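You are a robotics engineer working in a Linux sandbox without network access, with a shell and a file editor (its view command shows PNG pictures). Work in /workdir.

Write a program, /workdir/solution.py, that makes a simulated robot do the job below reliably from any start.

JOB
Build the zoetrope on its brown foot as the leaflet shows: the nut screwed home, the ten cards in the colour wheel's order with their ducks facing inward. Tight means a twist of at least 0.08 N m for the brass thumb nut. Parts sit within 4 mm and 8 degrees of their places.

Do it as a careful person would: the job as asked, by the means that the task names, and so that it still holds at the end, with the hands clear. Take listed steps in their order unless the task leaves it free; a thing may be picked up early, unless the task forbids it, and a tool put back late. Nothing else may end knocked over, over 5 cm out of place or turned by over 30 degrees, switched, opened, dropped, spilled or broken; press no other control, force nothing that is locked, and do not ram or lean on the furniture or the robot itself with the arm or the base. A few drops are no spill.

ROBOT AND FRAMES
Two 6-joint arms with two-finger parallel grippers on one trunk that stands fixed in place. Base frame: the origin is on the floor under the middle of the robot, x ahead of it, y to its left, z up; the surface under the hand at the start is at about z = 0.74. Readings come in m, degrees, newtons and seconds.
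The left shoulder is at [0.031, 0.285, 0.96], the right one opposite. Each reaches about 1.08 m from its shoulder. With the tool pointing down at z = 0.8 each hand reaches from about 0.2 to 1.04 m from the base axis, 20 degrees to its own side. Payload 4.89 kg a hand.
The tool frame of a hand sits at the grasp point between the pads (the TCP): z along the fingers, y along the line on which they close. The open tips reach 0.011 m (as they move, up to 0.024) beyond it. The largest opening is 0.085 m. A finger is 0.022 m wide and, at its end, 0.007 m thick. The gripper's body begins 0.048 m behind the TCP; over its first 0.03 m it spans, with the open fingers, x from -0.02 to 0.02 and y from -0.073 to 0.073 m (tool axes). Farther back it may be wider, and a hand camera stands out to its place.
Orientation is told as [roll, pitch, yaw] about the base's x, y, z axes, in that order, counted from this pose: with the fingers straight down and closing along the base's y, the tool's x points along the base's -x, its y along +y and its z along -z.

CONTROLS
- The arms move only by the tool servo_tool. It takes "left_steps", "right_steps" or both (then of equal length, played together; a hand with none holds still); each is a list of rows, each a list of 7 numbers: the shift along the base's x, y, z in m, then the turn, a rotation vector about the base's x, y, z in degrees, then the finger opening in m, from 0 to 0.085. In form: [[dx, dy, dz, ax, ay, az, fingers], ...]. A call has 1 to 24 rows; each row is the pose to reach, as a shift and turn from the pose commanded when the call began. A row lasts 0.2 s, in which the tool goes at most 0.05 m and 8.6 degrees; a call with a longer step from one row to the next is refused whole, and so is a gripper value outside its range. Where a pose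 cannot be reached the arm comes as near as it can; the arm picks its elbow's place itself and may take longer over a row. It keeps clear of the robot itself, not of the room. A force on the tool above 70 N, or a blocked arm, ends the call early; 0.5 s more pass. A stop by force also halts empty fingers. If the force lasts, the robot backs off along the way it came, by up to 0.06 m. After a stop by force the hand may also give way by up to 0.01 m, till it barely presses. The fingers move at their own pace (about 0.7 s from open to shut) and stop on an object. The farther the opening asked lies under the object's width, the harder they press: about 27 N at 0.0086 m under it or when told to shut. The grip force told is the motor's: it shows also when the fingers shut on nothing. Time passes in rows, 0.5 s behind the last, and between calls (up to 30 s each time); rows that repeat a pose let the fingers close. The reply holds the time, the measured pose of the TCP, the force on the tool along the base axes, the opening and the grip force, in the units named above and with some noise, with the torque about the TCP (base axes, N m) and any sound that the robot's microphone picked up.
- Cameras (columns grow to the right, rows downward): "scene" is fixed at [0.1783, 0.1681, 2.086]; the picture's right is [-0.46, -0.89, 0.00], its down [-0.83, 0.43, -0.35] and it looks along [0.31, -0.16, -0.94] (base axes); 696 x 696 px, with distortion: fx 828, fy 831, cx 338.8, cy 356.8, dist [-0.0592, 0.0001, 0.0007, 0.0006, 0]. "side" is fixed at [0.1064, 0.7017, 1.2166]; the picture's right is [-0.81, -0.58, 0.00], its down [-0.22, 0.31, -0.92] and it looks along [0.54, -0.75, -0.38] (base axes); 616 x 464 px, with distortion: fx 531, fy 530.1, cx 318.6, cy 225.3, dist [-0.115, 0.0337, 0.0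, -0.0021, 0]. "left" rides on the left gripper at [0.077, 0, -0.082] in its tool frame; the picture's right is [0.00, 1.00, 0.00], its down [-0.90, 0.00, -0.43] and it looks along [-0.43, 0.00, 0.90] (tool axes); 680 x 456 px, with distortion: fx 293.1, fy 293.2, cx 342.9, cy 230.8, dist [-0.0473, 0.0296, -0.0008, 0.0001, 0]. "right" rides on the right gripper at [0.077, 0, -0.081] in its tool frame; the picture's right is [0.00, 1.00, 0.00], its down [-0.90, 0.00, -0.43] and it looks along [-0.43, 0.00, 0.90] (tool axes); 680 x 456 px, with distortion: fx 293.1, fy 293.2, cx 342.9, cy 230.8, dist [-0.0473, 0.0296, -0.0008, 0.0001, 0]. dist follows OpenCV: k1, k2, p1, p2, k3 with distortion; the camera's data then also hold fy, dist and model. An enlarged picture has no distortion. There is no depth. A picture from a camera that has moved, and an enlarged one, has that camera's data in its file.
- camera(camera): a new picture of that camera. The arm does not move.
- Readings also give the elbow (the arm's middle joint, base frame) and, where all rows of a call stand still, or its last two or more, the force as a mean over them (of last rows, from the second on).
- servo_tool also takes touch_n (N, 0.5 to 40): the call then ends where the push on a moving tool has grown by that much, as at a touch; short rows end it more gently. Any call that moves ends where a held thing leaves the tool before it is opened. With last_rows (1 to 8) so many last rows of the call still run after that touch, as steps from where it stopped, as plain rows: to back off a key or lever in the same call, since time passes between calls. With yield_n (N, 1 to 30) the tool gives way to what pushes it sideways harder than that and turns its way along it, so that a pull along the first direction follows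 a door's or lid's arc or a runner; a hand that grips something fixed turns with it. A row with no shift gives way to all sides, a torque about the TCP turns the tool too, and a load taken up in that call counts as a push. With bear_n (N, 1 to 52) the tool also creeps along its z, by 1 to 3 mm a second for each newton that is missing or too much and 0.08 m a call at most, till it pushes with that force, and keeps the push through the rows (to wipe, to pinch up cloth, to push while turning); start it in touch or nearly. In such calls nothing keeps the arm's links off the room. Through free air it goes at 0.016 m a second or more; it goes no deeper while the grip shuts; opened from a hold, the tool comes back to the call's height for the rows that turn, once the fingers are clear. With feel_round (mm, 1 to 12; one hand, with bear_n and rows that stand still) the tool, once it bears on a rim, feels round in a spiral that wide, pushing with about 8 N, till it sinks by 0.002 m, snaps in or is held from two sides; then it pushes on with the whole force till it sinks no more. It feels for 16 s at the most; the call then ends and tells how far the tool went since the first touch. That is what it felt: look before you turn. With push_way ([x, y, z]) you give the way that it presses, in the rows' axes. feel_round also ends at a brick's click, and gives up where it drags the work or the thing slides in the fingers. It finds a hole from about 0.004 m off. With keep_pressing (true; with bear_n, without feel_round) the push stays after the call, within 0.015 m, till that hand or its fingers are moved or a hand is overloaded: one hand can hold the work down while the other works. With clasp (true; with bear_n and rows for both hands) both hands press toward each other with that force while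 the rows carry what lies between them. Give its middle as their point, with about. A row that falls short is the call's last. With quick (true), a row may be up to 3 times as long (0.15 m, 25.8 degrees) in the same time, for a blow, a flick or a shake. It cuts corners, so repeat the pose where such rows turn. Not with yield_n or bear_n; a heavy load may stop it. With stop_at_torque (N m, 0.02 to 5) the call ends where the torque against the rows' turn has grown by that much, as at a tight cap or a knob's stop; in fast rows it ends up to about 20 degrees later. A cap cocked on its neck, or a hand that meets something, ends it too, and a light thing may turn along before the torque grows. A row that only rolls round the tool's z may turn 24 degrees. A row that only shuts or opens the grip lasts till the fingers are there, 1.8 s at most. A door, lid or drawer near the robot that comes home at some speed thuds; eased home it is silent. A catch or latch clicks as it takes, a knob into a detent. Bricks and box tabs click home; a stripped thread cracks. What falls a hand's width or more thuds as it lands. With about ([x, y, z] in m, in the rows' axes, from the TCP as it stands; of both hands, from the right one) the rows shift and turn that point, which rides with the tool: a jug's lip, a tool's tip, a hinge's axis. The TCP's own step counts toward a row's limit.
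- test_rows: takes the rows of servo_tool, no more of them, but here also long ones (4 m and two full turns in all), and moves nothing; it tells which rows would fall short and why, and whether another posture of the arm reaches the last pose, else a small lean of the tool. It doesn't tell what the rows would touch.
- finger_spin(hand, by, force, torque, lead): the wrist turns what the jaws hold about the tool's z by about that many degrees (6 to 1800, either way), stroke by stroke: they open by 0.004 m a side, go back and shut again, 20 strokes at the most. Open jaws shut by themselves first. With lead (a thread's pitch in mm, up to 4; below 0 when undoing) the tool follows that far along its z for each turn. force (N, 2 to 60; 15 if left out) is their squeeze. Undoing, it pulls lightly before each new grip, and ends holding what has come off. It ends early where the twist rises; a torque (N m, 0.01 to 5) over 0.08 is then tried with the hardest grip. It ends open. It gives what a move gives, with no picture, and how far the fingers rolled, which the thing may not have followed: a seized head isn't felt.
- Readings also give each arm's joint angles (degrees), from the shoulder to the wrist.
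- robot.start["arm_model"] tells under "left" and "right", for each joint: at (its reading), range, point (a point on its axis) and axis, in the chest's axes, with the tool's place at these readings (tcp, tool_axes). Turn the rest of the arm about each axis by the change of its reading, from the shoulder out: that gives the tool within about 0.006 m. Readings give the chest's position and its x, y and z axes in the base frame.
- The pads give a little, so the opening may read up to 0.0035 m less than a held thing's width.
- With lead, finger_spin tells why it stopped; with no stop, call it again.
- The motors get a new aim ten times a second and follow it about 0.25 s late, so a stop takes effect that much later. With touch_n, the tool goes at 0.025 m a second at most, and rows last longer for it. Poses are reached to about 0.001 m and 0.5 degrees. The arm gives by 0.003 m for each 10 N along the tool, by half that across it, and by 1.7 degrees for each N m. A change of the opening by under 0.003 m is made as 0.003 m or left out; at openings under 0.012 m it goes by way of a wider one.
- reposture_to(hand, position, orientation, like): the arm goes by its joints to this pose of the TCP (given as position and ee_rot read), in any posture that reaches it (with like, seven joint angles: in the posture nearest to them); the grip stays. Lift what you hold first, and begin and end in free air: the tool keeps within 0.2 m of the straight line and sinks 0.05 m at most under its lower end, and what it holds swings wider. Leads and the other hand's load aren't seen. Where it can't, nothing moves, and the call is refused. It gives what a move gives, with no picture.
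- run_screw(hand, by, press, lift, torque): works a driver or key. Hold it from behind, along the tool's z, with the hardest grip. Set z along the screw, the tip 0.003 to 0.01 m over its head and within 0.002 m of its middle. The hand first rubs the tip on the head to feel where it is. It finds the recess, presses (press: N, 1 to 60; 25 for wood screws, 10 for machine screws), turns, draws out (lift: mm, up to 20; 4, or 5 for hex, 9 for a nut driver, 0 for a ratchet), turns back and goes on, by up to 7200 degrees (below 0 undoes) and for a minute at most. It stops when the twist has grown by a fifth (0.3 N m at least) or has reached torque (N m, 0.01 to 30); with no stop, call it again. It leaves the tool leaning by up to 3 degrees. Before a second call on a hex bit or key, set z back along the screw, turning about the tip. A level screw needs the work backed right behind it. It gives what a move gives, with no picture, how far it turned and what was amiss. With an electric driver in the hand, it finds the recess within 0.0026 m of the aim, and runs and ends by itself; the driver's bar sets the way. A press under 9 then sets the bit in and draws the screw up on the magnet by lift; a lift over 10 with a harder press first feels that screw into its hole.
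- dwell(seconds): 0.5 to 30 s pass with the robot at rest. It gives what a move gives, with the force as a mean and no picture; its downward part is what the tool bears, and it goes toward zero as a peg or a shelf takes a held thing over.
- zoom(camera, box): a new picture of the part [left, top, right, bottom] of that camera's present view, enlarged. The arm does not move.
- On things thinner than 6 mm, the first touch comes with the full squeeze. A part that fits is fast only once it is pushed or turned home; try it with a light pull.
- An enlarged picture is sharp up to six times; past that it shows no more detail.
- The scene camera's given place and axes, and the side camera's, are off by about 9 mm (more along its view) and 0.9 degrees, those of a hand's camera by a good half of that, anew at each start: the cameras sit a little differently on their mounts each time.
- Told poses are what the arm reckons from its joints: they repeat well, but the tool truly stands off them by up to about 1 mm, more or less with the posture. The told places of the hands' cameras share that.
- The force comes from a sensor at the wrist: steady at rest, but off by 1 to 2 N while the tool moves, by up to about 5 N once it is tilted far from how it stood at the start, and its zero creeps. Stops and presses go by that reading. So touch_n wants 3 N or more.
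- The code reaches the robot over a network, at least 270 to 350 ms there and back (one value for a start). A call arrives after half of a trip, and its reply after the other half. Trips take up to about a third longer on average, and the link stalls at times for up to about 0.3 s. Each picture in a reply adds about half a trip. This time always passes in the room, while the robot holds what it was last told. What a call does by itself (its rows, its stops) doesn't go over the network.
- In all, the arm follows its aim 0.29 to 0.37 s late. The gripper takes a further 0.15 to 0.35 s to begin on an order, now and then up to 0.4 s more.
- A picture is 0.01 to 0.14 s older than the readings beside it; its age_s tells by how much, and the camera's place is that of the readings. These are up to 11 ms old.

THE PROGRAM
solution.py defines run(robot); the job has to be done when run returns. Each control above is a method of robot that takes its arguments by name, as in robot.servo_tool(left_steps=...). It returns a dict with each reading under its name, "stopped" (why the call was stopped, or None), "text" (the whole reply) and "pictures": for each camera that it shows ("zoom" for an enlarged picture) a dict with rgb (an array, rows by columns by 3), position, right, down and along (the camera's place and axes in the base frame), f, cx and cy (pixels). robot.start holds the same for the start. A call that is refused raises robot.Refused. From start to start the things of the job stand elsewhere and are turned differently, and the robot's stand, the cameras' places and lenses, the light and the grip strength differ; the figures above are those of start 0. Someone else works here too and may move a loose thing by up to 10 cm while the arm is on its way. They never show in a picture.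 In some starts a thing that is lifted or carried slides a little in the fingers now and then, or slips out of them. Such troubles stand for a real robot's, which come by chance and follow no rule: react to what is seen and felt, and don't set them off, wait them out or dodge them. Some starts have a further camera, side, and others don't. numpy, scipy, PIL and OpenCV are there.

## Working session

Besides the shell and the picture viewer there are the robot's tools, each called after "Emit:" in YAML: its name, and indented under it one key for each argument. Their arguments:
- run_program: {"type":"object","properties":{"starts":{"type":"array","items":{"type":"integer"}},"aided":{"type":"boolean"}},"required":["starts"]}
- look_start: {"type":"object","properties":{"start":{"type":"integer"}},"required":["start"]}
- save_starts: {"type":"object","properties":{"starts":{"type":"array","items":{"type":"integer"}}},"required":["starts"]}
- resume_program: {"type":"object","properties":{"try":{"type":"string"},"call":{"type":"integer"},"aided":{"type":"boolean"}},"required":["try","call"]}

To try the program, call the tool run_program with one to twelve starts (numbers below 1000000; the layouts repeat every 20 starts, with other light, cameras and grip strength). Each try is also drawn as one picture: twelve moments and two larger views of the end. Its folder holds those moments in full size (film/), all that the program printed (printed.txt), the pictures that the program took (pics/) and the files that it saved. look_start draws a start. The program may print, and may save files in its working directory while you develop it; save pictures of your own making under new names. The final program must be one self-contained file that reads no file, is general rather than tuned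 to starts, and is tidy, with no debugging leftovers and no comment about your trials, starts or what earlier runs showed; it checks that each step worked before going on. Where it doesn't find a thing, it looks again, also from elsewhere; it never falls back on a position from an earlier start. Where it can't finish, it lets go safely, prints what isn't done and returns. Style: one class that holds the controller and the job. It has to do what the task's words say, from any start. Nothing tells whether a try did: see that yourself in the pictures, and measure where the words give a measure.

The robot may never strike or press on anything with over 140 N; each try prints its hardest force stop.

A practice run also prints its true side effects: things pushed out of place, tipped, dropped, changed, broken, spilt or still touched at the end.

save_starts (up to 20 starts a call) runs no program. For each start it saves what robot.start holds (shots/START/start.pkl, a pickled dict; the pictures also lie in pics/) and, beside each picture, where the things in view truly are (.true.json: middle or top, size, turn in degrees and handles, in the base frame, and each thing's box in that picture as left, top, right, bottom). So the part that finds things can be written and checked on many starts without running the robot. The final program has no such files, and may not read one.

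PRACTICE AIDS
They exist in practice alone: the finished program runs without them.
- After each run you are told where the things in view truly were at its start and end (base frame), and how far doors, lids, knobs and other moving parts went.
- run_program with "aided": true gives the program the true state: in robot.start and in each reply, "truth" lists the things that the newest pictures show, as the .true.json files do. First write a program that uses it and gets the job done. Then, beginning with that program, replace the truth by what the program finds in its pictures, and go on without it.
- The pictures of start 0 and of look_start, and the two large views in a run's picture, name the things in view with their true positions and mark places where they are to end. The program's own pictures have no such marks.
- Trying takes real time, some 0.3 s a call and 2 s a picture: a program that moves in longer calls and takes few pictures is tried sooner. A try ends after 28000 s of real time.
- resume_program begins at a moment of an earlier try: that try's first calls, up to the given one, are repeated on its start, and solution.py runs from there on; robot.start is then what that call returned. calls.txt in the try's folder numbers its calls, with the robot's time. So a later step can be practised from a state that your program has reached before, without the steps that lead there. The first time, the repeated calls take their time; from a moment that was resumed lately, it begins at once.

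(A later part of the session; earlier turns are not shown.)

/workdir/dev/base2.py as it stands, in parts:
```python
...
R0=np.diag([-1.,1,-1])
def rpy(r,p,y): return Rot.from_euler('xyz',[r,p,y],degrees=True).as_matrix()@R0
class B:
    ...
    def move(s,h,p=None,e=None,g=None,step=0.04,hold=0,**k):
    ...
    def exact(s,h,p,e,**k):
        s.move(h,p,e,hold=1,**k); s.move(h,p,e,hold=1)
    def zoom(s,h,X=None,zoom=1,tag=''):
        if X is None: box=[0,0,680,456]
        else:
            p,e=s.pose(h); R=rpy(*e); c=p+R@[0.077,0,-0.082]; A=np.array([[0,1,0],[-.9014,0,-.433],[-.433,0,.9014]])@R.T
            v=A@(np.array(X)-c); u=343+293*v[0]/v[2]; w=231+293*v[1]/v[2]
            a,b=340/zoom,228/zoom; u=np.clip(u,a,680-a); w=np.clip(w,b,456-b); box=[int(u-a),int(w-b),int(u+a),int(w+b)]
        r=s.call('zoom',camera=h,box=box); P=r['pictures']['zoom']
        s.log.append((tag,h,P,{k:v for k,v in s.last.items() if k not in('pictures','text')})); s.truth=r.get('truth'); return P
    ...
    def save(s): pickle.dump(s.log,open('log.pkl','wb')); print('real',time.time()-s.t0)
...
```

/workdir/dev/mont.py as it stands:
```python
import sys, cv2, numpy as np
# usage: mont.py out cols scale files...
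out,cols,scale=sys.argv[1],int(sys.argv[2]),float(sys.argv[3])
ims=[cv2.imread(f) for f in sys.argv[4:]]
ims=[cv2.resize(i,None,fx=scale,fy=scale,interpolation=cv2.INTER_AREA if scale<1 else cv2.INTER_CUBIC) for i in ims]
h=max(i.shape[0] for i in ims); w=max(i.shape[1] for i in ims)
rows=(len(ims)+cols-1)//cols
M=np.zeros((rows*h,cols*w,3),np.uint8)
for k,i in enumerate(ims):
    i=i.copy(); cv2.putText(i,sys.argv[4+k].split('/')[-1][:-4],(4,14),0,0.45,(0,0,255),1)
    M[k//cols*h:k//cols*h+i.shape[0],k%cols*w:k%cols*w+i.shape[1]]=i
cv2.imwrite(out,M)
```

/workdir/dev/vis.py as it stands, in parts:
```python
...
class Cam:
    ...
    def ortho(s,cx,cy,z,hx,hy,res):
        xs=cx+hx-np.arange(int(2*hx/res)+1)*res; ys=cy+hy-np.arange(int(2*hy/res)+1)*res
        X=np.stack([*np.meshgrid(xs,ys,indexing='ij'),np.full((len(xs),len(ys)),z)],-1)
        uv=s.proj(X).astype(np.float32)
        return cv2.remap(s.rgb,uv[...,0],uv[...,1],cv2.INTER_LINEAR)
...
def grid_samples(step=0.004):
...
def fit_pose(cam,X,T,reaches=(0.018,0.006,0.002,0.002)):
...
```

Emit:
resume_program:
  try: "runs/007_start0"
  call: 115
  aided: true

```text
start 0: the program ran to its end; ended at 629 s after 181 calls; force stops 0; side effects: none; picture: runs/008_start0/film.png
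truly, at the start (base frame, m): bearing bead middle [0.73, -0.04, 0.763], turned -109.0 degrees; drum disc middle [0.524, 0.173, 0.776], turned 31.0 degrees; picture card middle [0.73, -0.19, 0.796], turned -90.0 degrees; picture card middle [0.58, -0.31, 0.796], turned -90.0 degrees; picture card middle [0.73, -0.31, 0.796], turned -90.0 degrees; picture card middle [0.58, -0.19, 0.796], turned -90.0 degrees; picture card middle [0.655, -0.28, 0.796], turned -90.0 degrees; picture card middle [0.655, -0.16, 0.796], turned -90.0 degrees; picture card middle [0.73, -0.25, 0.796], turned -90.0 degrees; picture card middle [0.58, -0.25, 0.796], turned -90.0 degrees; picture card middle [0.655, -0.22, 0.796], turned -90.0 degrees; picture card middle [0.655, -0.34, 0.796], turned -90.0 degrees; drum band middle [0.791, 0.331, 0.768], turned -8.0 degrees; thick washer middle [0.786, -0.201, 0.76], turned -75.0 degrees; brass thumb nut middle [0.824, -0.012, 0.763], turned -144.0 degrees; zoetrope foot middle [0.62, -0.015, 0.807], turned -90.0 degrees
truly, at the end (base frame, m): drum disc middle [0.62, -0.015, 0.816], turned 158.0 degrees; picture card middle [0.71, -0.067, 0.757], turned -126.0 degrees; picture card middle [0.648, 0.025, 0.811], turned -41.0 degrees; picture card middle [0.712, -0.007, 0.787], turned -94.0 degrees; picture card middle [0.69, -0.092, 0.759], turned -140.0 degrees; picture card middle [0.67, -0.115, 0.769], turned -156.0 degrees; picture card middle [0.673, -0.121, 0.773], turned -156.0 degrees; picture card middle [0.658, -0.03, 0.836], turned -117.0 degrees; picture card middle [0.665, -0.027, 0.836], turned -126.0 degrees; picture card middle [0.708, -0.093, 0.765], turned -122.0 degrees; picture card middle [0.633, -0.081, 0.837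], turned -166.0 degrees; drum band middle [0.791, 0.331, 0.768], turned -8.0 degrees; thick washer middle [0.62, -0.015, 0.84], turned 65.0 degrees; brass thumb nut middle [0.62, -0.016, 0.852], turned -24.0 degrees; zoetrope foot middle [0.62, -0.016, 0.807], turned -99.0 degrees; zoetrope board middle [0.68, -0.015, 0.756], turned -90.0 degrees
 stopped in row 6 (right hand): the force on the tool changed by as much as was asked; the commanded pose now lies on the row's line, as far along as the tool got ["stopped in row 6 (right hand): the force on the tool changed by as much as was asked; the commanded pose now lies on the row's line, as far along as the tool got"]
turned 566.0 [0.6617, -0.0661, 0.8916] [0.1, 0.1, 39.2] F [0.2, 0.2, 0.5] T [-0.16, -0.09, 0.0] w 0.0024 21.5  []
[([0.619, -0.016, 0.816], 147.0, 0), ([0.655, 0.019, 0.811], -51.0, 105), ([0.655, -0.036, 0.836], -130.0, 49), ([0.646, -0.049, 0.835], -141.0, 47), ([0.62, -0.016, 0.807], -99.0, 0)]
grip 581.9 [0.6554, -0.22, 0.8374] [0.1, -0.2, 89.8] F [0.1, 0.2, 0.0] T [-0.04, -0.03, 0.0] w 0.0024 21.0  []
hover 8 -87 590.7 [0.6242, -0.0802, 0.8967] [0.2, 0.1, 2.8] F [-0.5, 0.0, 0.0] T [-0.01, -0.05, 0.0] w 0.0024 21.1  []
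in 592.9 [0.6244, -0.08, 0.8871] [0.2, 0.0, 2.8] F [0.9, 0.8, 0.2] T [-0.09, 0.12, 0.0] w 0.0024 20.7 stopped in row 7 (right hand): the force on the tool changed by as much as was asked; the commanded pose now lies on the row's line, as far along as the tool got ["stopped in row 7 (right hand): the force on the tool changed by as much as was asked; the commanded pose now lies on the row's line, as far along as the tool got"]
turned 595.5 [0.6616, -0.0654, 0.8876] [-0.3, 0.1, 38.8] F [-0.5, 0.6, -0.7] T [-0.09, -0.07, 0.0] w 0.0024 20.8  []
[([0.619, -0.016, 0.816], 158.0, 0), ([0.648, 0.025, 0.811], -41.0, 105), ([0.658, -0.03, 0.836], -117.0, 48), ([0.665, -0.026, 0.836], -125.0, 47), ([0.62, -0.016, 0.807], -99.0, 0)]
grip 611.2 [0.656, -0.339, 0.8377] [0.0, 0.0, 89.8] F [-0.4, 0.0, 0.2] T [0.01, -0.01, 0.01] w 0.0024 21.0  []
hover 9 -76 619.8 [0.6363, -0.0785, 0.8968] [-0.2, -0.2, 13.9] F [0.1, -0.2, 0.5] T [0.02, 0.02, 0.01] w 0.0024 21.1  []
in 623.9 [0.6365, -0.0786, 0.8875] [-0.1, -0.2, 13.9] F [0.2, 0.8, 1.3] T [-0.07, 0.05, 0.01] w 0.0024 20.9 stopped in row 7 (right hand): the force on the tool changed by as much as was asked; the commanded pose now lies on the row's line, as far along as the tool got ["stopped in row 7 (right hand): the force on the tool changed by as much as was asked; the commanded pose now lies on the row's line, as far along as the tool got"]
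[([0.62, -0.015, 0.816], 158.0, 0), ([0.648, 0.025, 0.811], -41.0, 105), ([0.658, -0.03, 0.836], -117.0, 48), ([0.665, -0.027, 0.836], -126.0, 47), ([0.633, -0.081, 0.837], -166.0, 5), ([0.62, -0.016, 0.807], -99.0, 0)]
real 243.0445659160614
```

View /workdir/start0/pics/000_scene.png

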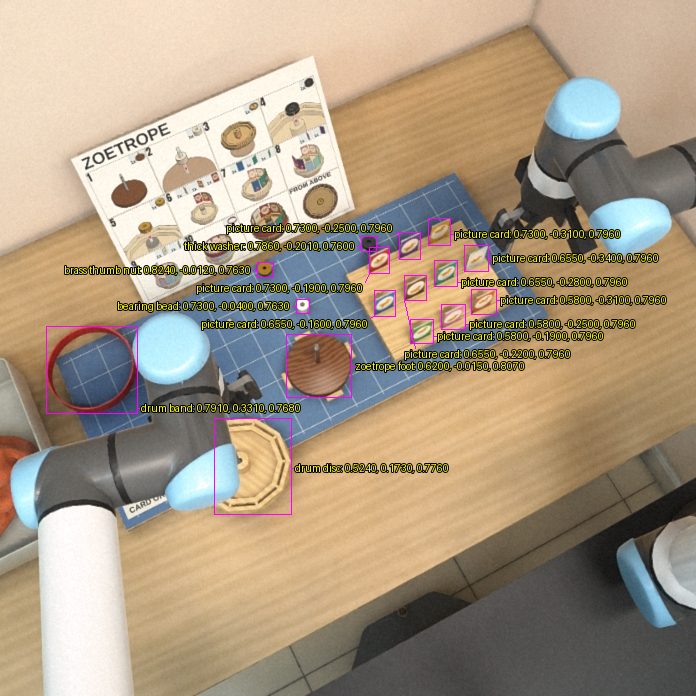

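```bash
cd /workdir; cut -c1-260 runs/008_start0/printed.txt | head -40; ls runs/008_start0/pics | head -60
```

```text
grip 344.8 [0.7302, -0.1898, 0.8383] [-0.1, 0.1, 89.9] F [-0.7, 0.2, 0.3] T [-0.03, -0.09, 0.01] w 0.0024 20.8  []
hover 0 -74 353.5 [0.6381, -0.0779, 0.8972] [0.4, -0.3, 15.7] F [0.1, 0.6, -0.5] T [-0.09, 0.03, 0.0] w 0.0024 21.2  []
in 357.6 [0.6379, -0.0777, 0.888] [0.4, -0.2, 15.7] F [-0.1, 1.2, 0.2] T [-0.17, 0.02, -0.01] w 0.0024 21.2 stopped in row 7 (right hand): the force on the tool changed by as much as was asked; the commanded pose now lies on the row's line, as far along as the
turned 360.1 [0.6717, -0.0553, 0.8883] [0.1, -0.2, 51.8] F [-0.6, 1.0, 0.5] T [-0.15, -0.06, -0.01] w 0.0024 21.1  []
[([0.619, -0.016, 0.816], 26.0, 0), ([0.62, -0.016, 0.807], -99.0, 0)]
grip 376.2 [0.5803, -0.31, 0.8376] [0.2, 0.3, 90.0] F [-0.2, 0.8, 0.1] T [-0.13, -0.14, 0.0] w 0.0024 21.0  []
hover 1 -100 385.6 [0.6088, -0.0795, 0.8976] [0.0, 0.0, -10.2] F [-0.4, 0.1, 0.4] T [-0.01, -0.05, 0.0] w 0.0024 21.5  []
in 387.8 [0.6096, -0.0794, 0.8877] [0.0, 0.0, -10.2] F [-0.9, 0.8, 1.3] T [-0.08, -0.11, 0.0] w 0.0024 21.2 stopped in row 7 (right hand): the force on the tool changed by as much as was asked; the commanded pose now lies on the row's line, as far along as the
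turned 390.4 [0.6497, -0.0733, 0.8881] [-0.3, 0.0, 25.7] F [-1.0, 0.6, 0.7] T [-0.11, -0.13, 0.0] w 0.0024 21.7  []
[([0.619, -0.016, 0.816], 42.0, 0), ([0.649, -0.073, 0.847], -154.0, 0), ([0.62, -0.016, 0.807], -99.0, 0)]
grip 405.9 [0.7305, -0.3095, 0.8378] [0.0, 0.2, 90.4] F [-0.5, 0.5, 0.0] T [-0.08, -0.06, 0.0] w 0.0024 21.6  []
hover 2 -84 414.7 [0.6267, -0.0804, 0.8971] [0.0, -0.2, 5.8] F [-0.6, 1.0, -0.1] T [-0.14, -0.08, 0.01] w 0.0024 21.2  []
in 416.6 [0.6271, -0.0805, 0.89] [-0.1, -0.2, 5.8] F [-0.5, -0.4, 0.3] T [-0.08, -0.08, 0.0] w 0.0024 20.7 stopped in row 5 (right hand): the force on the tool changed by as much as was asked; the commanded pose now lies on the row's line, as far along as the 
turned 419.1 [0.6638, -0.0631, 0.8908] [-0.4, 0.1, 42.0] F [0.2, -0.8, 0.0] T [-0.04, -0.1, 0.01] w 0.0024 21.0  []
[([0.619, -0.016, 0.816], 79.0, 0), ([0.657, -0.034, 0.836], -127.0, 49), ([0.648, -0.047, 0.835], -138.0, 47), ([0.62, -0.016, 0.807], -99.0, 0)]
grip 435.0 [0.5805, -0.19, 0.8384] [-0.1, -0.2, 89.8] F [0.1, 0.5, -0.4] T [-0.06, 0.03, 0.01] w 0.0024 20.6  []
hover 3 -83 443.8 [0.6282, -0.0792, 0.8974] [-0.1, 0.1, 6.9] F [-0.2, -0.3, -0.4] T [0.04, -0.01, 0.01] w 0.0024 20.9  []
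in 446.0 [0.6284, -0.0791, 0.8884] [-0.1, 0.1, 6.9] F [-0.5, 1.0, 0.4] T [-0.13, -0.06, 0.01] w 0.0024 21.2 stopped in row 7 (right hand): the force on the tool changed by as much as was asked; the commanded pose now lies on the row's line, as far along as the
turned 448.6 [0.6646, -0.062, 0.8888] [0.2, 0.1, 42.9] F [0.1, 0.4, -0.7] T [-0.06, 0.04, 0.01] w 0.0024 21.0  []
[([0.619, -0.016, 0.816], 92.0, 0), ([0.659, -0.026, 0.836], -112.0, 48), ([0.665, -0.023, 0.836], -120.0, 47), ([0.664, -0.063, 0.847], -137.0, 2), ([0.62, -0.016, 0.807], -99.0, 0)]
grip 464.8 [0.6556, -0.2794, 0.8385] [-0.1, 0.0, 89.7] F [-0.1, 0.4, -0.3] T [-0.06, -0.01, 0.01] w 0.0024 20.9  []
hover 4 -106 474.1 [0.6024, -0.0774, 0.8964] [0.1, 0.2, -16.0] F [-0.2, 0.8, -0.8] T [-0.12, 0.0, 0.01] w 0.0024 21.1  []
in 476.1 [0.6027, -0.0774, 0.8885] [0.1, 0.2, -16.0] F [0.0, -0.1, 0.4] T [0.04, -0.01, 0.02] w 0.0024 21.1 stopped in row 6 (right hand): the force on the tool changed by as much as was asked; the commanded pose now lies on the row's line, as far along as the
turned 478.7 [0.6423, -0.0759, 0.8888] [-0.1, 0.3, 20.1] F [-0.4, 0.2, 0.0] T [-0.05, -0.01, 0.01] w 0.0024 20.8  []
[([0.62, -0.015, 0.816], 93.0, 0), ([0.659, -0.024, 0.836], -107.0, 48), ([0.667, -0.022, 0.835], -114.0, 49), ([0.655, -0.108, 0.822], -157.0, 71), ([0.62, -0.016, 0.807], -99.0, 0)]
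grip 494.1 [0.6557, -0.1596, 0.8383] [-0.1, 0.0, 90.3] F [0.0, 0.0, 0.4] T [0.0, 0.02, 0.02] w 0.0024 21.3  []
hover 5 -105 503.4 [0.6037, -0.0783, 0.8974] [0.1, 0.0, -14.8] F [-0.2, 0.7, -0.2] T [-0.1, -0.01, 0.02] w 0.0024 21.4  []
in 505.5 [0.6037, -0.0781, 0.8881] [0.2, 0.0, -14.9] F [-0.4, 1.0, 0.3] T [-0.13, -0.07, 0.01] w 0.0024 21.1 stopped in row 7 (right hand): the force on the tool changed by as much as was asked; the commanded pose now lies on the row's line, as far along as th
turned 508.1 [0.6436, -0.0764, 0.8887] [0.0, 0.0, 21.1] F [0.0, 0.6, -0.6] T [-0.09, 0.04, 0.0] w 0.0024 21.4  []
[([0.62, -0.015, 0.816], 97.0, 0), ([0.66, -0.022, 0.836], -100.0, 49), ([0.67, -0.02, 0.834], -106.0, 52), ([0.62, -0.016, 0.807], -99.0, 0)]
grip 523.2 [0.7304, -0.2494, 0.8375] [0.2, 0.0, 90.2] F [0.6, 0.5, -0.6] T [-0.07, 0.0, 0.0] w 0.0024 21.5  []
hover 6 -101 532.5 [0.6083, -0.0797, 0.8973] [-0.1, 0.1, -11.1] F [-0.4, 0.3, 0.4] T [-0.04, -0.04, 0.0] w 0.0024 21.2  []
in 534.7 [0.6086, -0.0793, 0.8875] [-0.1, 0.1, -11.1] F [-0.9, 1.0, 0.5] T [-0.13, -0.14, 0.0] w 0.0024 21.0 stopped in row 7 (right hand): the force on the tool changed by as much as was asked; the commanded pose now lies on the row's line, as far along as th
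turned 537.2 [0.648, -0.0738, 0.8881] [0.1, 0.0, 25.0] F [-0.6, 0.3, 0.3] T [-0.02, -0.07, 0.0] w 0.0024 21.1  []
[([0.619, -0.016, 0.816], 111.0, 0), ([0.661, -0.014, 0.835], -79.0, 49), ([0.646, -0.073, 0.847], -155.0, 0), ([0.62, -0.016, 0.807], -99.0, 0)]
grip 552.7 [0.5805, -0.2501, 0.8384] [-0.1, -0.1, 89.6] F [0.1, 0.9, 0.2] T [-0.12, 0.02, 0.02] w 0.0024 21.1  []
hover 7 -87 561.5 [0.6234, -0.0803, 0.8976] [0.0, 0.0, 2.8] F [0.1, -0.1, -0.1] T [0.03, 0.03, 0.0] w 0.0024 20.9  []
in 563.5 [0.6235, -0.0809, 0.8909] [-0.1, 0.1, 2.8] F [0.5, -0.6, 0.3] T [-0.08, 0.09, 0.0] w 0.0024 21.4 stopped in row 6 (right hand): the force on the tool changed by as much as was asked; the commanded pose now lies on the row's line, as far along as the t
turned 566.0 [0.6617, -0.0661, 0.8916] [0.1, 0.1, 39.2] F [0.2, 0.2, 0.5] T [-0.16, -0.09, 0.0] w 0.0024 21.5  []
[([0.619, -0.016, 0.816], 147.0, 0), ([0.655, 0.019, 0.811], -51.0, 105), ([0.655, -0.036, 0.836], -130.0, 49), ([0.646, -0.049, 0.835], -141.0, 47), ([0.62, -0.016, 0.807], -99.0, 0)]
151_zoom.json
151_zoom.png
155_zoom.json
155_zoom.png
156_zoom.json
156_zoom.png
165_zoom.json
165_zoom.png
166_zoom.json
166_zoom.png
167_zoom.json
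167_zoom.png
168_zoom.json
168_zoom.png
175_zoom.json
175_zoom.png
176_zoom.json
176_zoom.png
193_zoom.json
193_zoom.png
194_zoom.json
194_zoom.png
211_zoom.json
211_zoom.png
212_zoom.json
212_zoom.png
230_zoom.json
230_zoom.png
231_zoom.json
231_zoom.png
248_zoom.json
248_zoom.png
249_zoom.json
249_zoom.png
266_zoom.json
266_zoom.png
267_zoom.json
267_zoom.png
284_zoom.json
284_zoom.png
285_zoom.json
285_zoom.png
302_zoom.json
302_zoom.png
303_zoom.json
303_zoom.png
320_zoom.json
320_zoom.png
321_zoom.json
321_zoom.png
332_zoom.json
332_zoom.png
333_zoom.json
333_zoom.png
335_zoom.json
335_zoom.png
336_zoom.json
336_zoom.png
341_zoom.json
341_zoom.png
```

View /workdir/runs/008_start0/film.png

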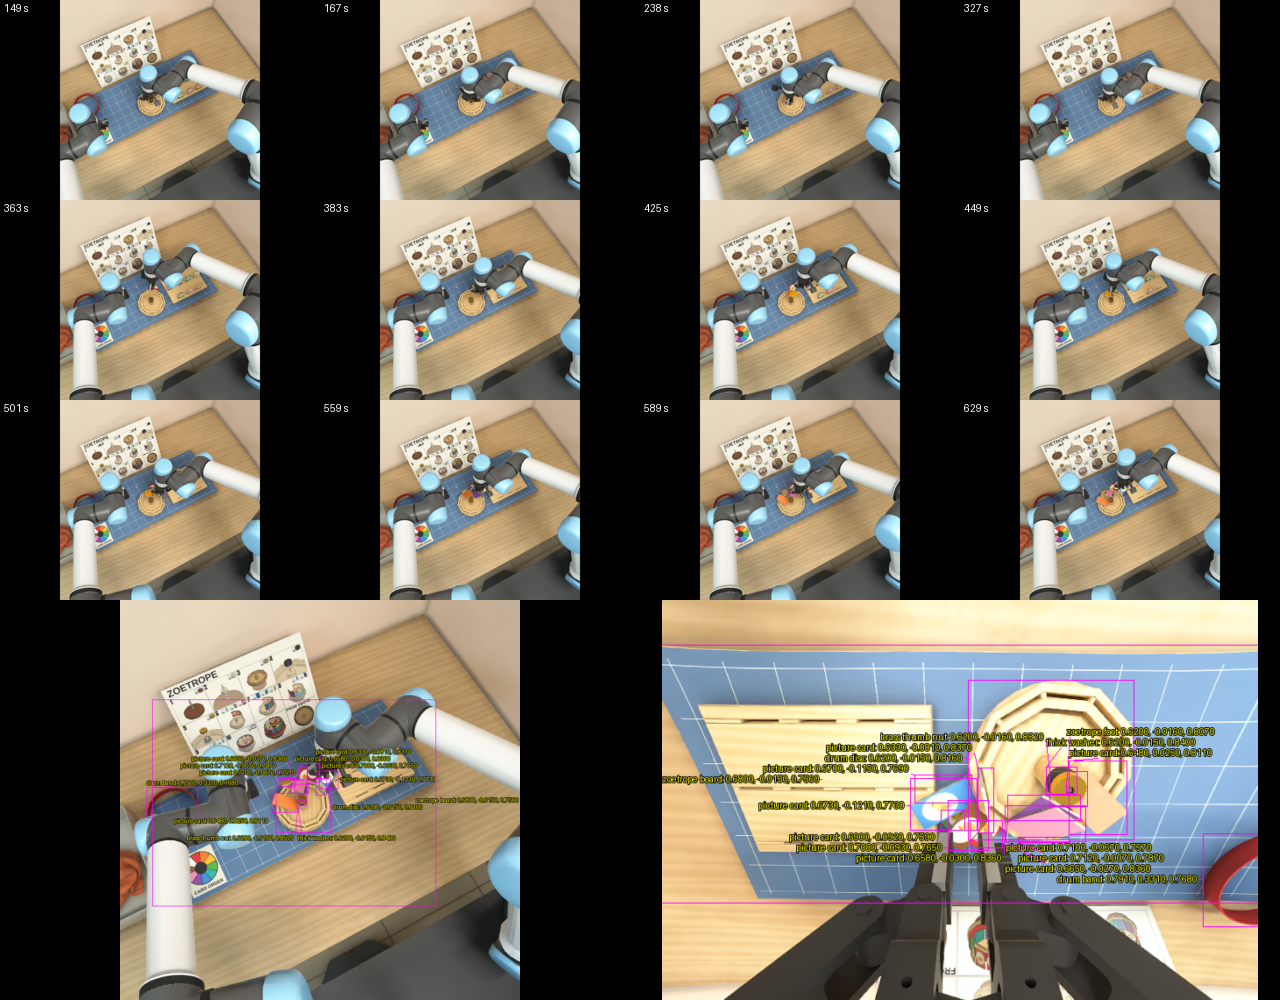

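```bash
cd /workdir/runs/008_start0/pics; python ../../../dev/mont.py /workdir/dev/m.jpg 2 1.0 151_zoom.png 155_zoom.png 156_zoom.png 165_zoom.png 166_zoom.png 167_zoom.png 168_zoom.png 175_zoom.png;  python ../../../dev/mont.py /workdir/dev/m2.jpg 2 1.0 332_zoom.png 333_zoom.png 335_zoom.png 336_zoom.png 341_zoom.png 194_zoom.png; ls | tail; head -130 ../calls.txt | tail -30
```

```text
332_zoom.json
332_zoom.png
333_zoom.json
333_zoom.png
335_zoom.json
335_zoom.png
336_zoom.json
336_zoom.png
341_zoom.json
341_zoom.png
101 160.5 s servo_tool
102 160.8 s zoom
103 167.2 s servo_tool
104 167.6 s zoom
105 171.1 s servo_tool
106 171.4 s zoom
107 173.8 s servo_tool
108 174.1 s zoom
109 237.9 s finger_spin
110 238.2 s zoom
111 301.6 s finger_spin
112 302.0 s zoom
113 327.4 s finger_spin
114 327.7 s zoom
115 329.2 s servo_tool
116 330.8 s servo_tool
117 333.9 s servo_tool
118 334.2 s zoom
119 337.6 s servo_tool
120 339.3 s servo_tool
121 340.7 s servo_tool
122 341.0 s zoom
123 341.5 s zoom
124 342.8 s servo_tool
125 344.8 s servo_tool
126 346.4 s servo_tool
127 347.8 s servo_tool
128 350.8 s servo_tool
129 352.1 s servo_tool
130 353.5 s servo_tool
```

View /workdir/dev/m.jpg

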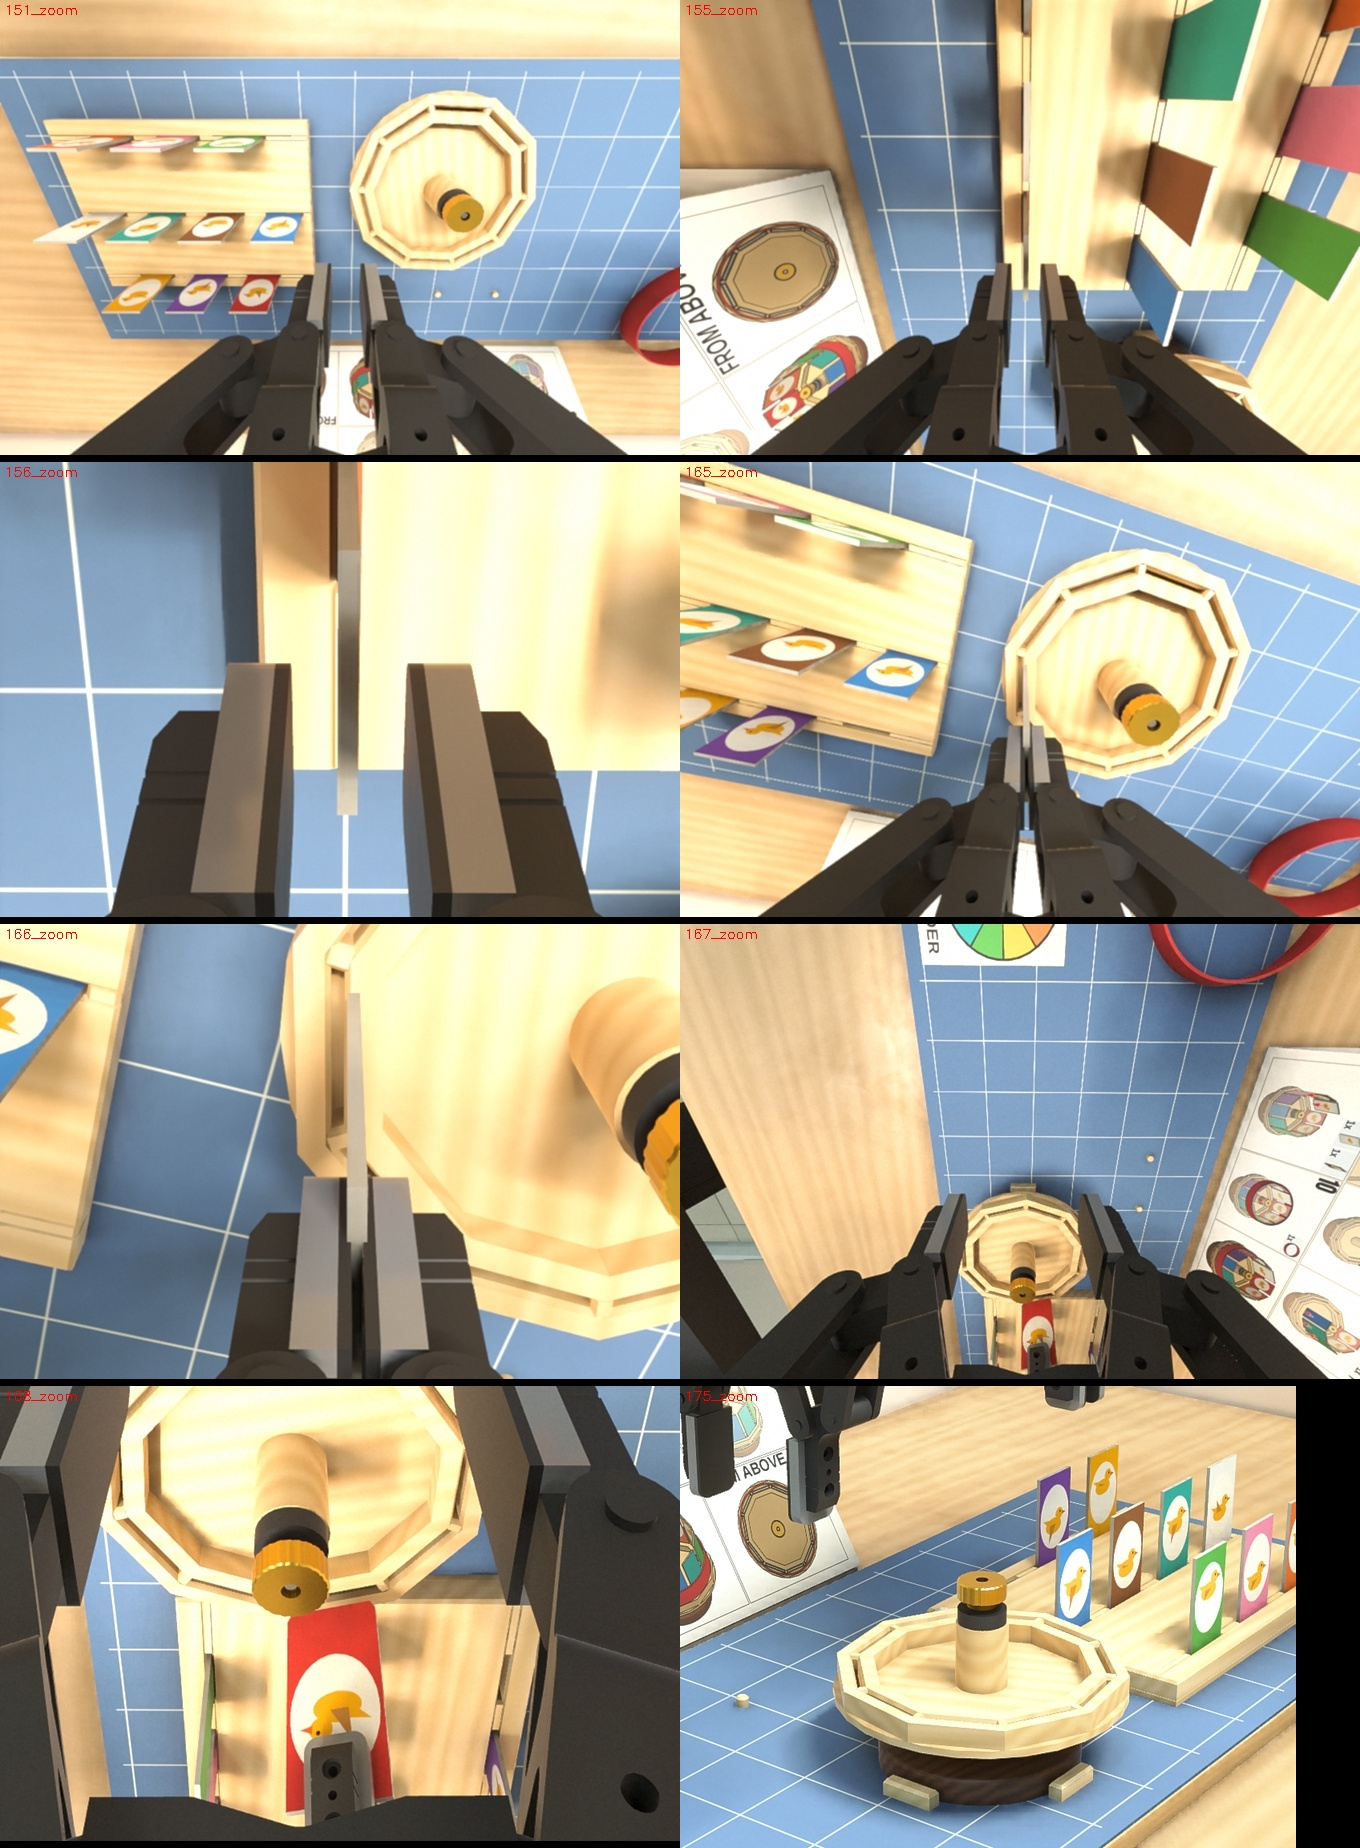

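View /workdir/dev/m2.jpg

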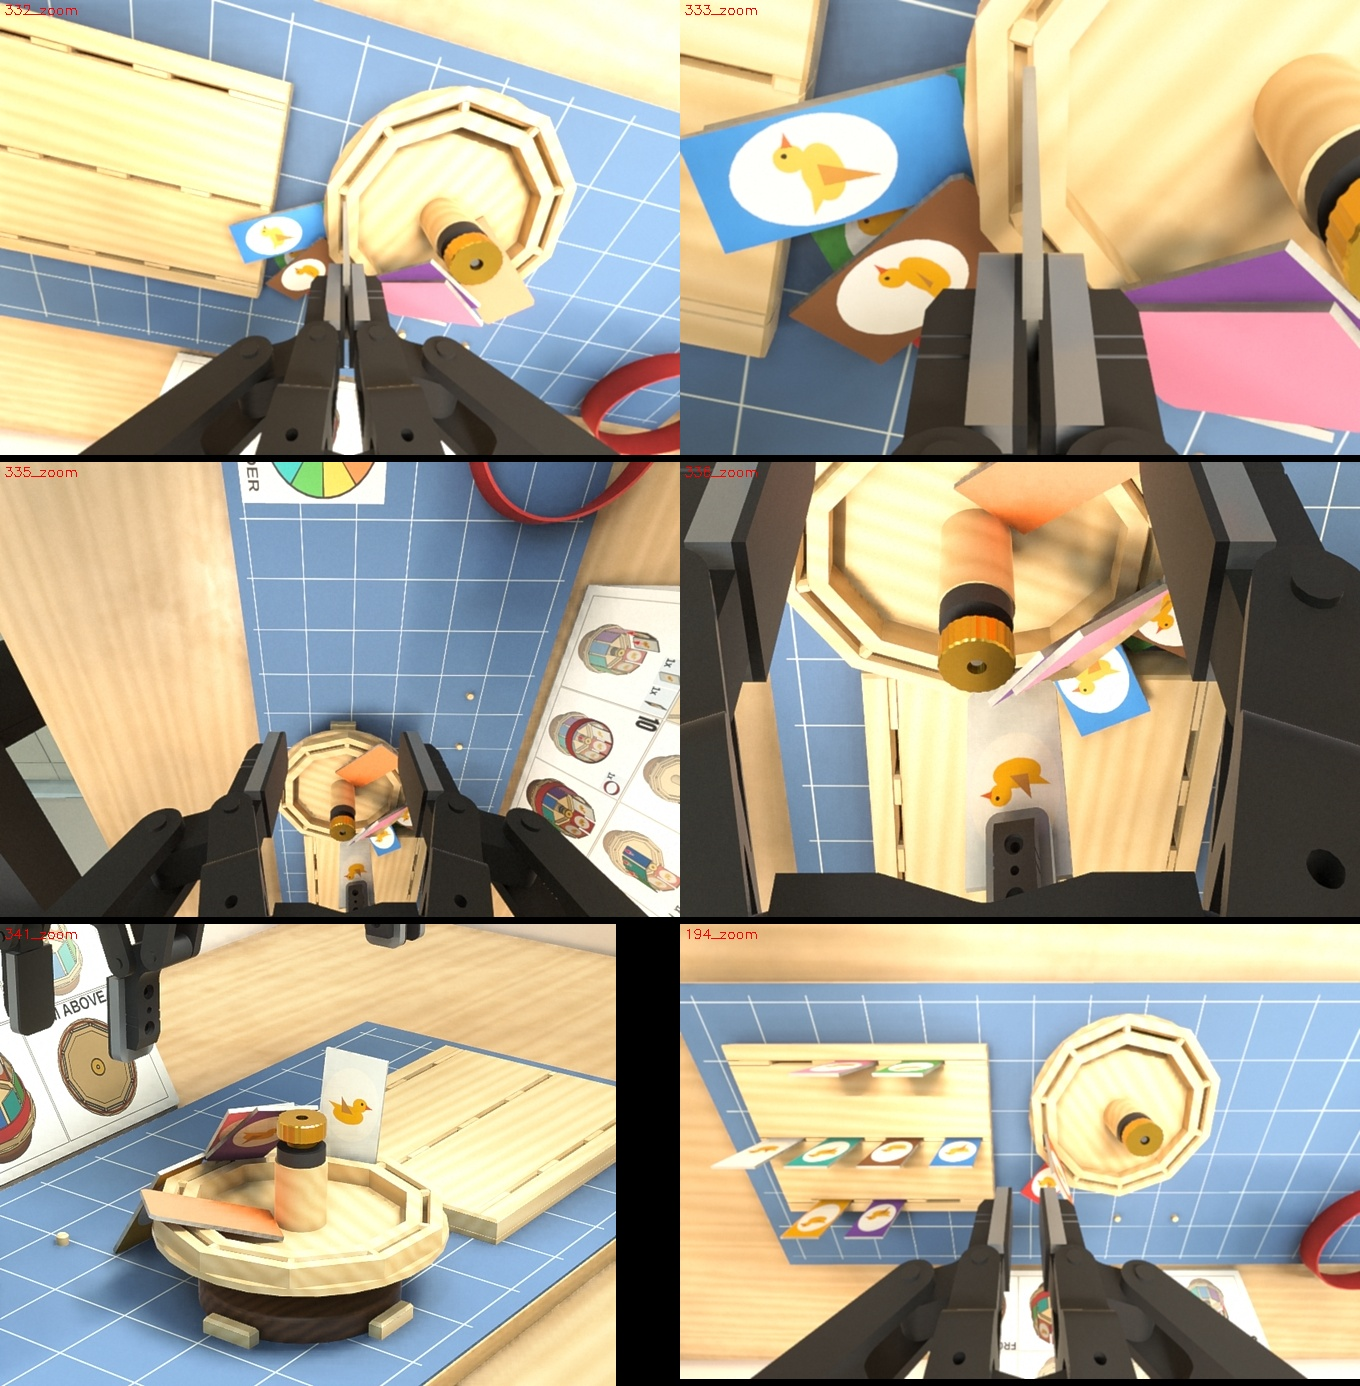

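```bash
cd /workdir/dev; cat > t11.py <<'E'
from vis import *
import pickle
from base2 import rpy
L=pickle.load(open('../runs/008_start0/log.pkl','rb'))
G,T=grid_samples()
G=G+[0.68,-0.015,0.756]
for i,(tag,h,P,rd) in enumerate(L):
    if h!='right' or P['f']>400: continue
    c=Cam(P,-0.5); r=fit_pose(c,G,T)
    p=np.array(rd['right_position']); R=rpy(*rd['right_ee_rot'])
    print(i,tag,p,rd['right_ee_rot'],'told cam in tool',R.T@(c.c0-p)*1000,'fit',R.T@(c.c-p)*1000,Rot.from_matrix(c.R0.T@c.R).as_rotvec(degrees=True),r and r[:2])
    if tag=='':
        im=c.ortho(0.62,-0.015,0.811,0.1,0.1,0.0003)
        def px(X): return (int((0.085-X[1])/0.0003),int((0.72-X[0])/0.0003))
        cv2.circle(im,px((0.62,-0.015)),int(0.0654/0.0003),(255,0,0),1)
        cv2.circle(im,px(p),3,(0,255,0),1)
        save('o%d.png'%i,im)
E
python t11.py; ls o*.png
```

```text
0 disc [ 0.6197 -0.0997  0.9601] [0.1, -0.2, -0.1] told cam in tool [ 77.8172  -0.0948 -81.0724] fit [ 76.837   -0.8484 -82.9397] [ 0.1481  0.0181 -0.2297] (969, np.float64(0.150041059235133))
1  [ 0.7305 -0.1888  0.8622] [-0.1, 0.1, 89.9] told cam in tool [ 77.0429   0.5243 -81.0667] fit [ 74.9913  -1.1795 -82.9757] [ 0.0672  0.0633 -0.1687] (338, np.float64(0.057003812776544927))
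3  [ 0.6381 -0.0779  0.8972] [0.4, -0.3, 15.7] told cam in tool [ 77.7606   0.3152 -81.308 ] fit [ 76.6277  -0.141  -83.0057] [ 0.1351  0.0157 -0.2045] (716, np.float64(0.0825922843662351))
7 disc [ 0.6203 -0.1006  0.9603] [0.1, -0.2, 0.0] told cam in tool [ 77.4178   0.0413 -80.9708] fit [ 76.6983  -0.6423 -82.5593] [ 0.1288  0.0196 -0.2386] (968, np.float64(0.14305536711086375))
8 disc [ 0.6198 -0.0997  0.9594] [0.2, -0.1, -0.4] told cam in tool [ 77.0561  -0.2547 -81.436 ] fit [ 76.4646  -0.8534 -82.9659] [ 0.1327  0.0109 -0.2245] (987, np.float64(0.14807824999626296))
9 disc [ 0.6206 -0.1006  0.9599] [0.3, 0.5, 0.2] told cam in tool [ 77.5103  -0.0087 -80.8278] fit [ 76.6975  -0.7307 -82.5868] [ 0.1406  0.0389 -0.2361] (1004, np.float64(0.15685507780328506))
10 disc [ 0.6202 -0.0999  0.9601] [-0.1, -0.1, -0.2] told cam in tool [ 77.4594  -0.0125 -81.1354] fit [ 76.8105  -0.7476 -82.9678] [ 0.1192  0.012  -0.2199] (988, np.float64(0.15417195100005895))
11 disc [ 0.62   -0.1006  0.9594] [0.1, 0.0, 0.2] told cam in tool [ 77.4009   0.0122 -81.4001] fit [ 76.6561  -0.6531 -82.9145] [ 0.1357  0.0228 -0.2365] (983, np.float64(0.152169263929714))
12 disc [ 0.6205 -0.0992  0.9605] [-0.2, -0.1, 0.0] told cam in tool [ 77.6582   0.0161 -81.3362] fit [ 76.893   -0.6383 -82.8894] [ 0.143   0.0356 -0.2287] (963, np.float64(0.14708298399580458))
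13 disc [ 0.6201 -0.1006  0.96  ] [-0.2, 0.0, -0.1] told cam in tool [ 77.5009   0.1809 -81.3011] fit [ 76.7826  -0.6508 -82.8156] [ 0.1444  0.0213 -0.231 ] (990, np.float64(0.15207108629820154))
14 disc [ 0.62   -0.1003  0.9602] [0.2, -0.4, -0.1] told cam in tool [ 77.5335  -0.0524 -81.3439] fit [ 76.8002  -0.6834 -82.8831] [ 0.1405  0.0156 -0.2473] (993, np.float64(0.1684837183754564))
15 disc [ 0.6197 -0.1001  0.9599] [0.3, -0.1, 0.1] told cam in tool [ 77.8582   0.3625 -81.4352] fit [ 77.1069  -0.3478 -83.0039] [ 0.1281  0.0205 -0.2329] (999, np.float64(0.14838976969314518))
16  [ 0.6363 -0.0785  0.8968] [-0.2, -0.2, 13.9] told cam in tool [ 77.6449  -0.056  -81.0718] fit [ 76.5508  -0.6052 -82.8593] [ 0.1342  0.0156 -0.2157] (672, np.float64(0.09518209089263376))
o1.png
o16.png
o3.png/workdir/dev/vis.py:59: RuntimeWarning: All-NaN slice encountered
  s=s0[:,None]+np.linspace(-1,1,21)[None]*w[:,None]; p=prof(s)[...,0]; p=p-np.maximum(p[:,:1],p[:,-1:]); p=np.clip(p-0.15*np.nanmax(p,1,keepdims=True),0,None)
```

```bash
cd /workdir/dev; python mont.py m.jpg 2 1.0 o3.png o16.png
```

```text
(no output)
```

View /workdir/dev/m.jpg

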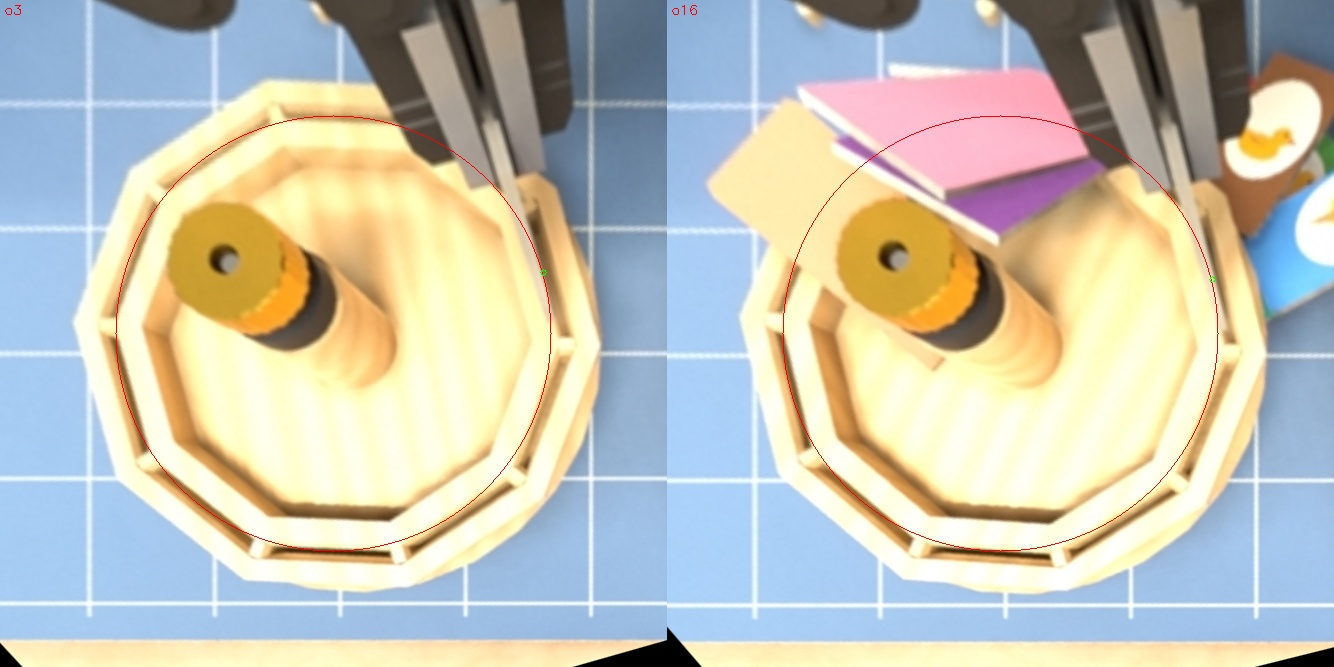

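```bash
cd /workdir; cat > solution.py <<'E'
import sys
sys.path.insert(0,'/workdir/dev')
from base2 import *
def run(robot):
    b=B(robot); h='right'
    C=np.array([0.6198,-0.0155,0]); yaw=16
    b.move(h,[0.62,-0.1,0.96],[0,0,0],g=0.085)
    th=-74
    u=np.array([np.cos(np.radians(th)),np.sin(np.radians(th)),0]); t=np.array([-u[1],u[0],0])
    P=C+0.066*u+[0,0,0.811]
    for off in ([0,0],[0.03,0],[-0.03,0],[0,0.04],[0,-0.04]):
        p=P+t*(0.077+off[1])+u*off[0]; p[2]=0.885
        b.exact(h,p,[0,0,90+th]); b.zoom(h,tag='full'); b.zoom(h,P,6,tag='slot')
    for yw,p in ((0,[0.697,-0.015,0.90]),(90,[0.62,0.062,0.90]),(0,[0.697,-0.015,0.98])):
        b.exact(h,p,[0,0,yw]); b.zoom(h,tag='full'); b.zoom(h,C+[0,0,0.811],1.5,tag='disc')
    b.save()
E
```

```text
(no output)
```

Emit:
resume_program:
  try: "runs/007_start0"
  call: 115
  aided: true

```text
start 0: the program ran to its end; ended at 367 s after 33 calls; force stops 0; side effects: none; picture: runs/009_start0/film.png
truly, at the start (base frame, m): bearing bead middle [0.73, -0.04, 0.763], turned -109.0 degrees; drum disc middle [0.524, 0.173, 0.776], turned 31.0 degrees; picture card middle [0.73, -0.19, 0.796], turned -90.0 degrees; picture card middle [0.58, -0.31, 0.796], turned -90.0 degrees; picture card middle [0.73, -0.31, 0.796], turned -90.0 degrees; picture card middle [0.58, -0.19, 0.796], turned -90.0 degrees; picture card middle [0.655, -0.28, 0.796], turned -90.0 degrees; picture card middle [0.655, -0.16, 0.796], turned -90.0 degrees; picture card middle [0.73, -0.25, 0.796], turned -90.0 degrees; picture card middle [0.58, -0.25, 0.796], turned -90.0 degrees; picture card middle [0.655, -0.22, 0.796], turned -90.0 degrees; picture card middle [0.655, -0.34, 0.796], turned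 -90.0 degrees; drum band middle [0.791, 0.331, 0.768], turned -8.0 degrees; thick washer middle [0.786, -0.201, 0.76], turned -75.0 degrees; brass thumb nut middle [0.824, -0.012, 0.763], turned -144.0 degrees; zoetrope foot middle [0.62, -0.015, 0.807], turned -90.0 degrees
truly, at the end (base frame, m): drum disc middle [0.62, -0.016, 0.816], turned 16.0 degrees; picture card middle [0.73, -0.19, 0.796], turned -90.0 degrees; picture card middle [0.58, -0.31, 0.796], turned -90.0 degrees; picture card middle [0.73, -0.31, 0.796], turned -90.0 degrees; picture card middle [0.58, -0.19, 0.796], turned -90.0 degrees; picture card middle [0.655, -0.28, 0.796], turned -90.0 degrees; picture card middle [0.655, -0.16, 0.796], turned -90.0 degrees; picture card middle [0.73, -0.25, 0.796], turned -90.0 degrees; picture card middle [0.58, -0.25, 0.796], turned -90.0 degrees; picture card middle [0.655, -0.22, 0.796], turned -90.0 degrees; picture card middle [0.655, -0.34, 0.796], turned -90.0 degrees; drum band middle [0.791, 0.331, 0.768], turned -8.0 degrees; thick washer middle [0.62, -0.016, 0.84], turned -76.0 degrees; brass thumb nut middle [0.62, -0.016, 0.852], turned -24.0 degrees; zoetrope foot middle [0.62, -0.016, 0.807], turned -99.0 degrees; zoetrope board middle [0.68, -0.015, 0.756], turned -90.0 degrees
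real 25.960683584213257
```

```bash
cd /workdir/runs/009_start0/pics; ls *.png | tr '\n' ' '; F=($(ls *zoom.png)); python ../../../dev/mont.py /workdir/dev/m.jpg 2 1.0 ${F[1]} ${F[3]} ${F[5]} ${F[7]} ${F[9]} ${F[11]}
```

```text
153_zoom.png 154_zoom.png 157_zoom.png 158_zoom.png 161_zoom.png 162_zoom.png 166_zoom.png 167_zoom.png 170_zoom.png 171_zoom.png 174_zoom.png 175_zoom.png 178_zoom.png 179_zoom.png 183_zoom.png 184_zoom.png 
```

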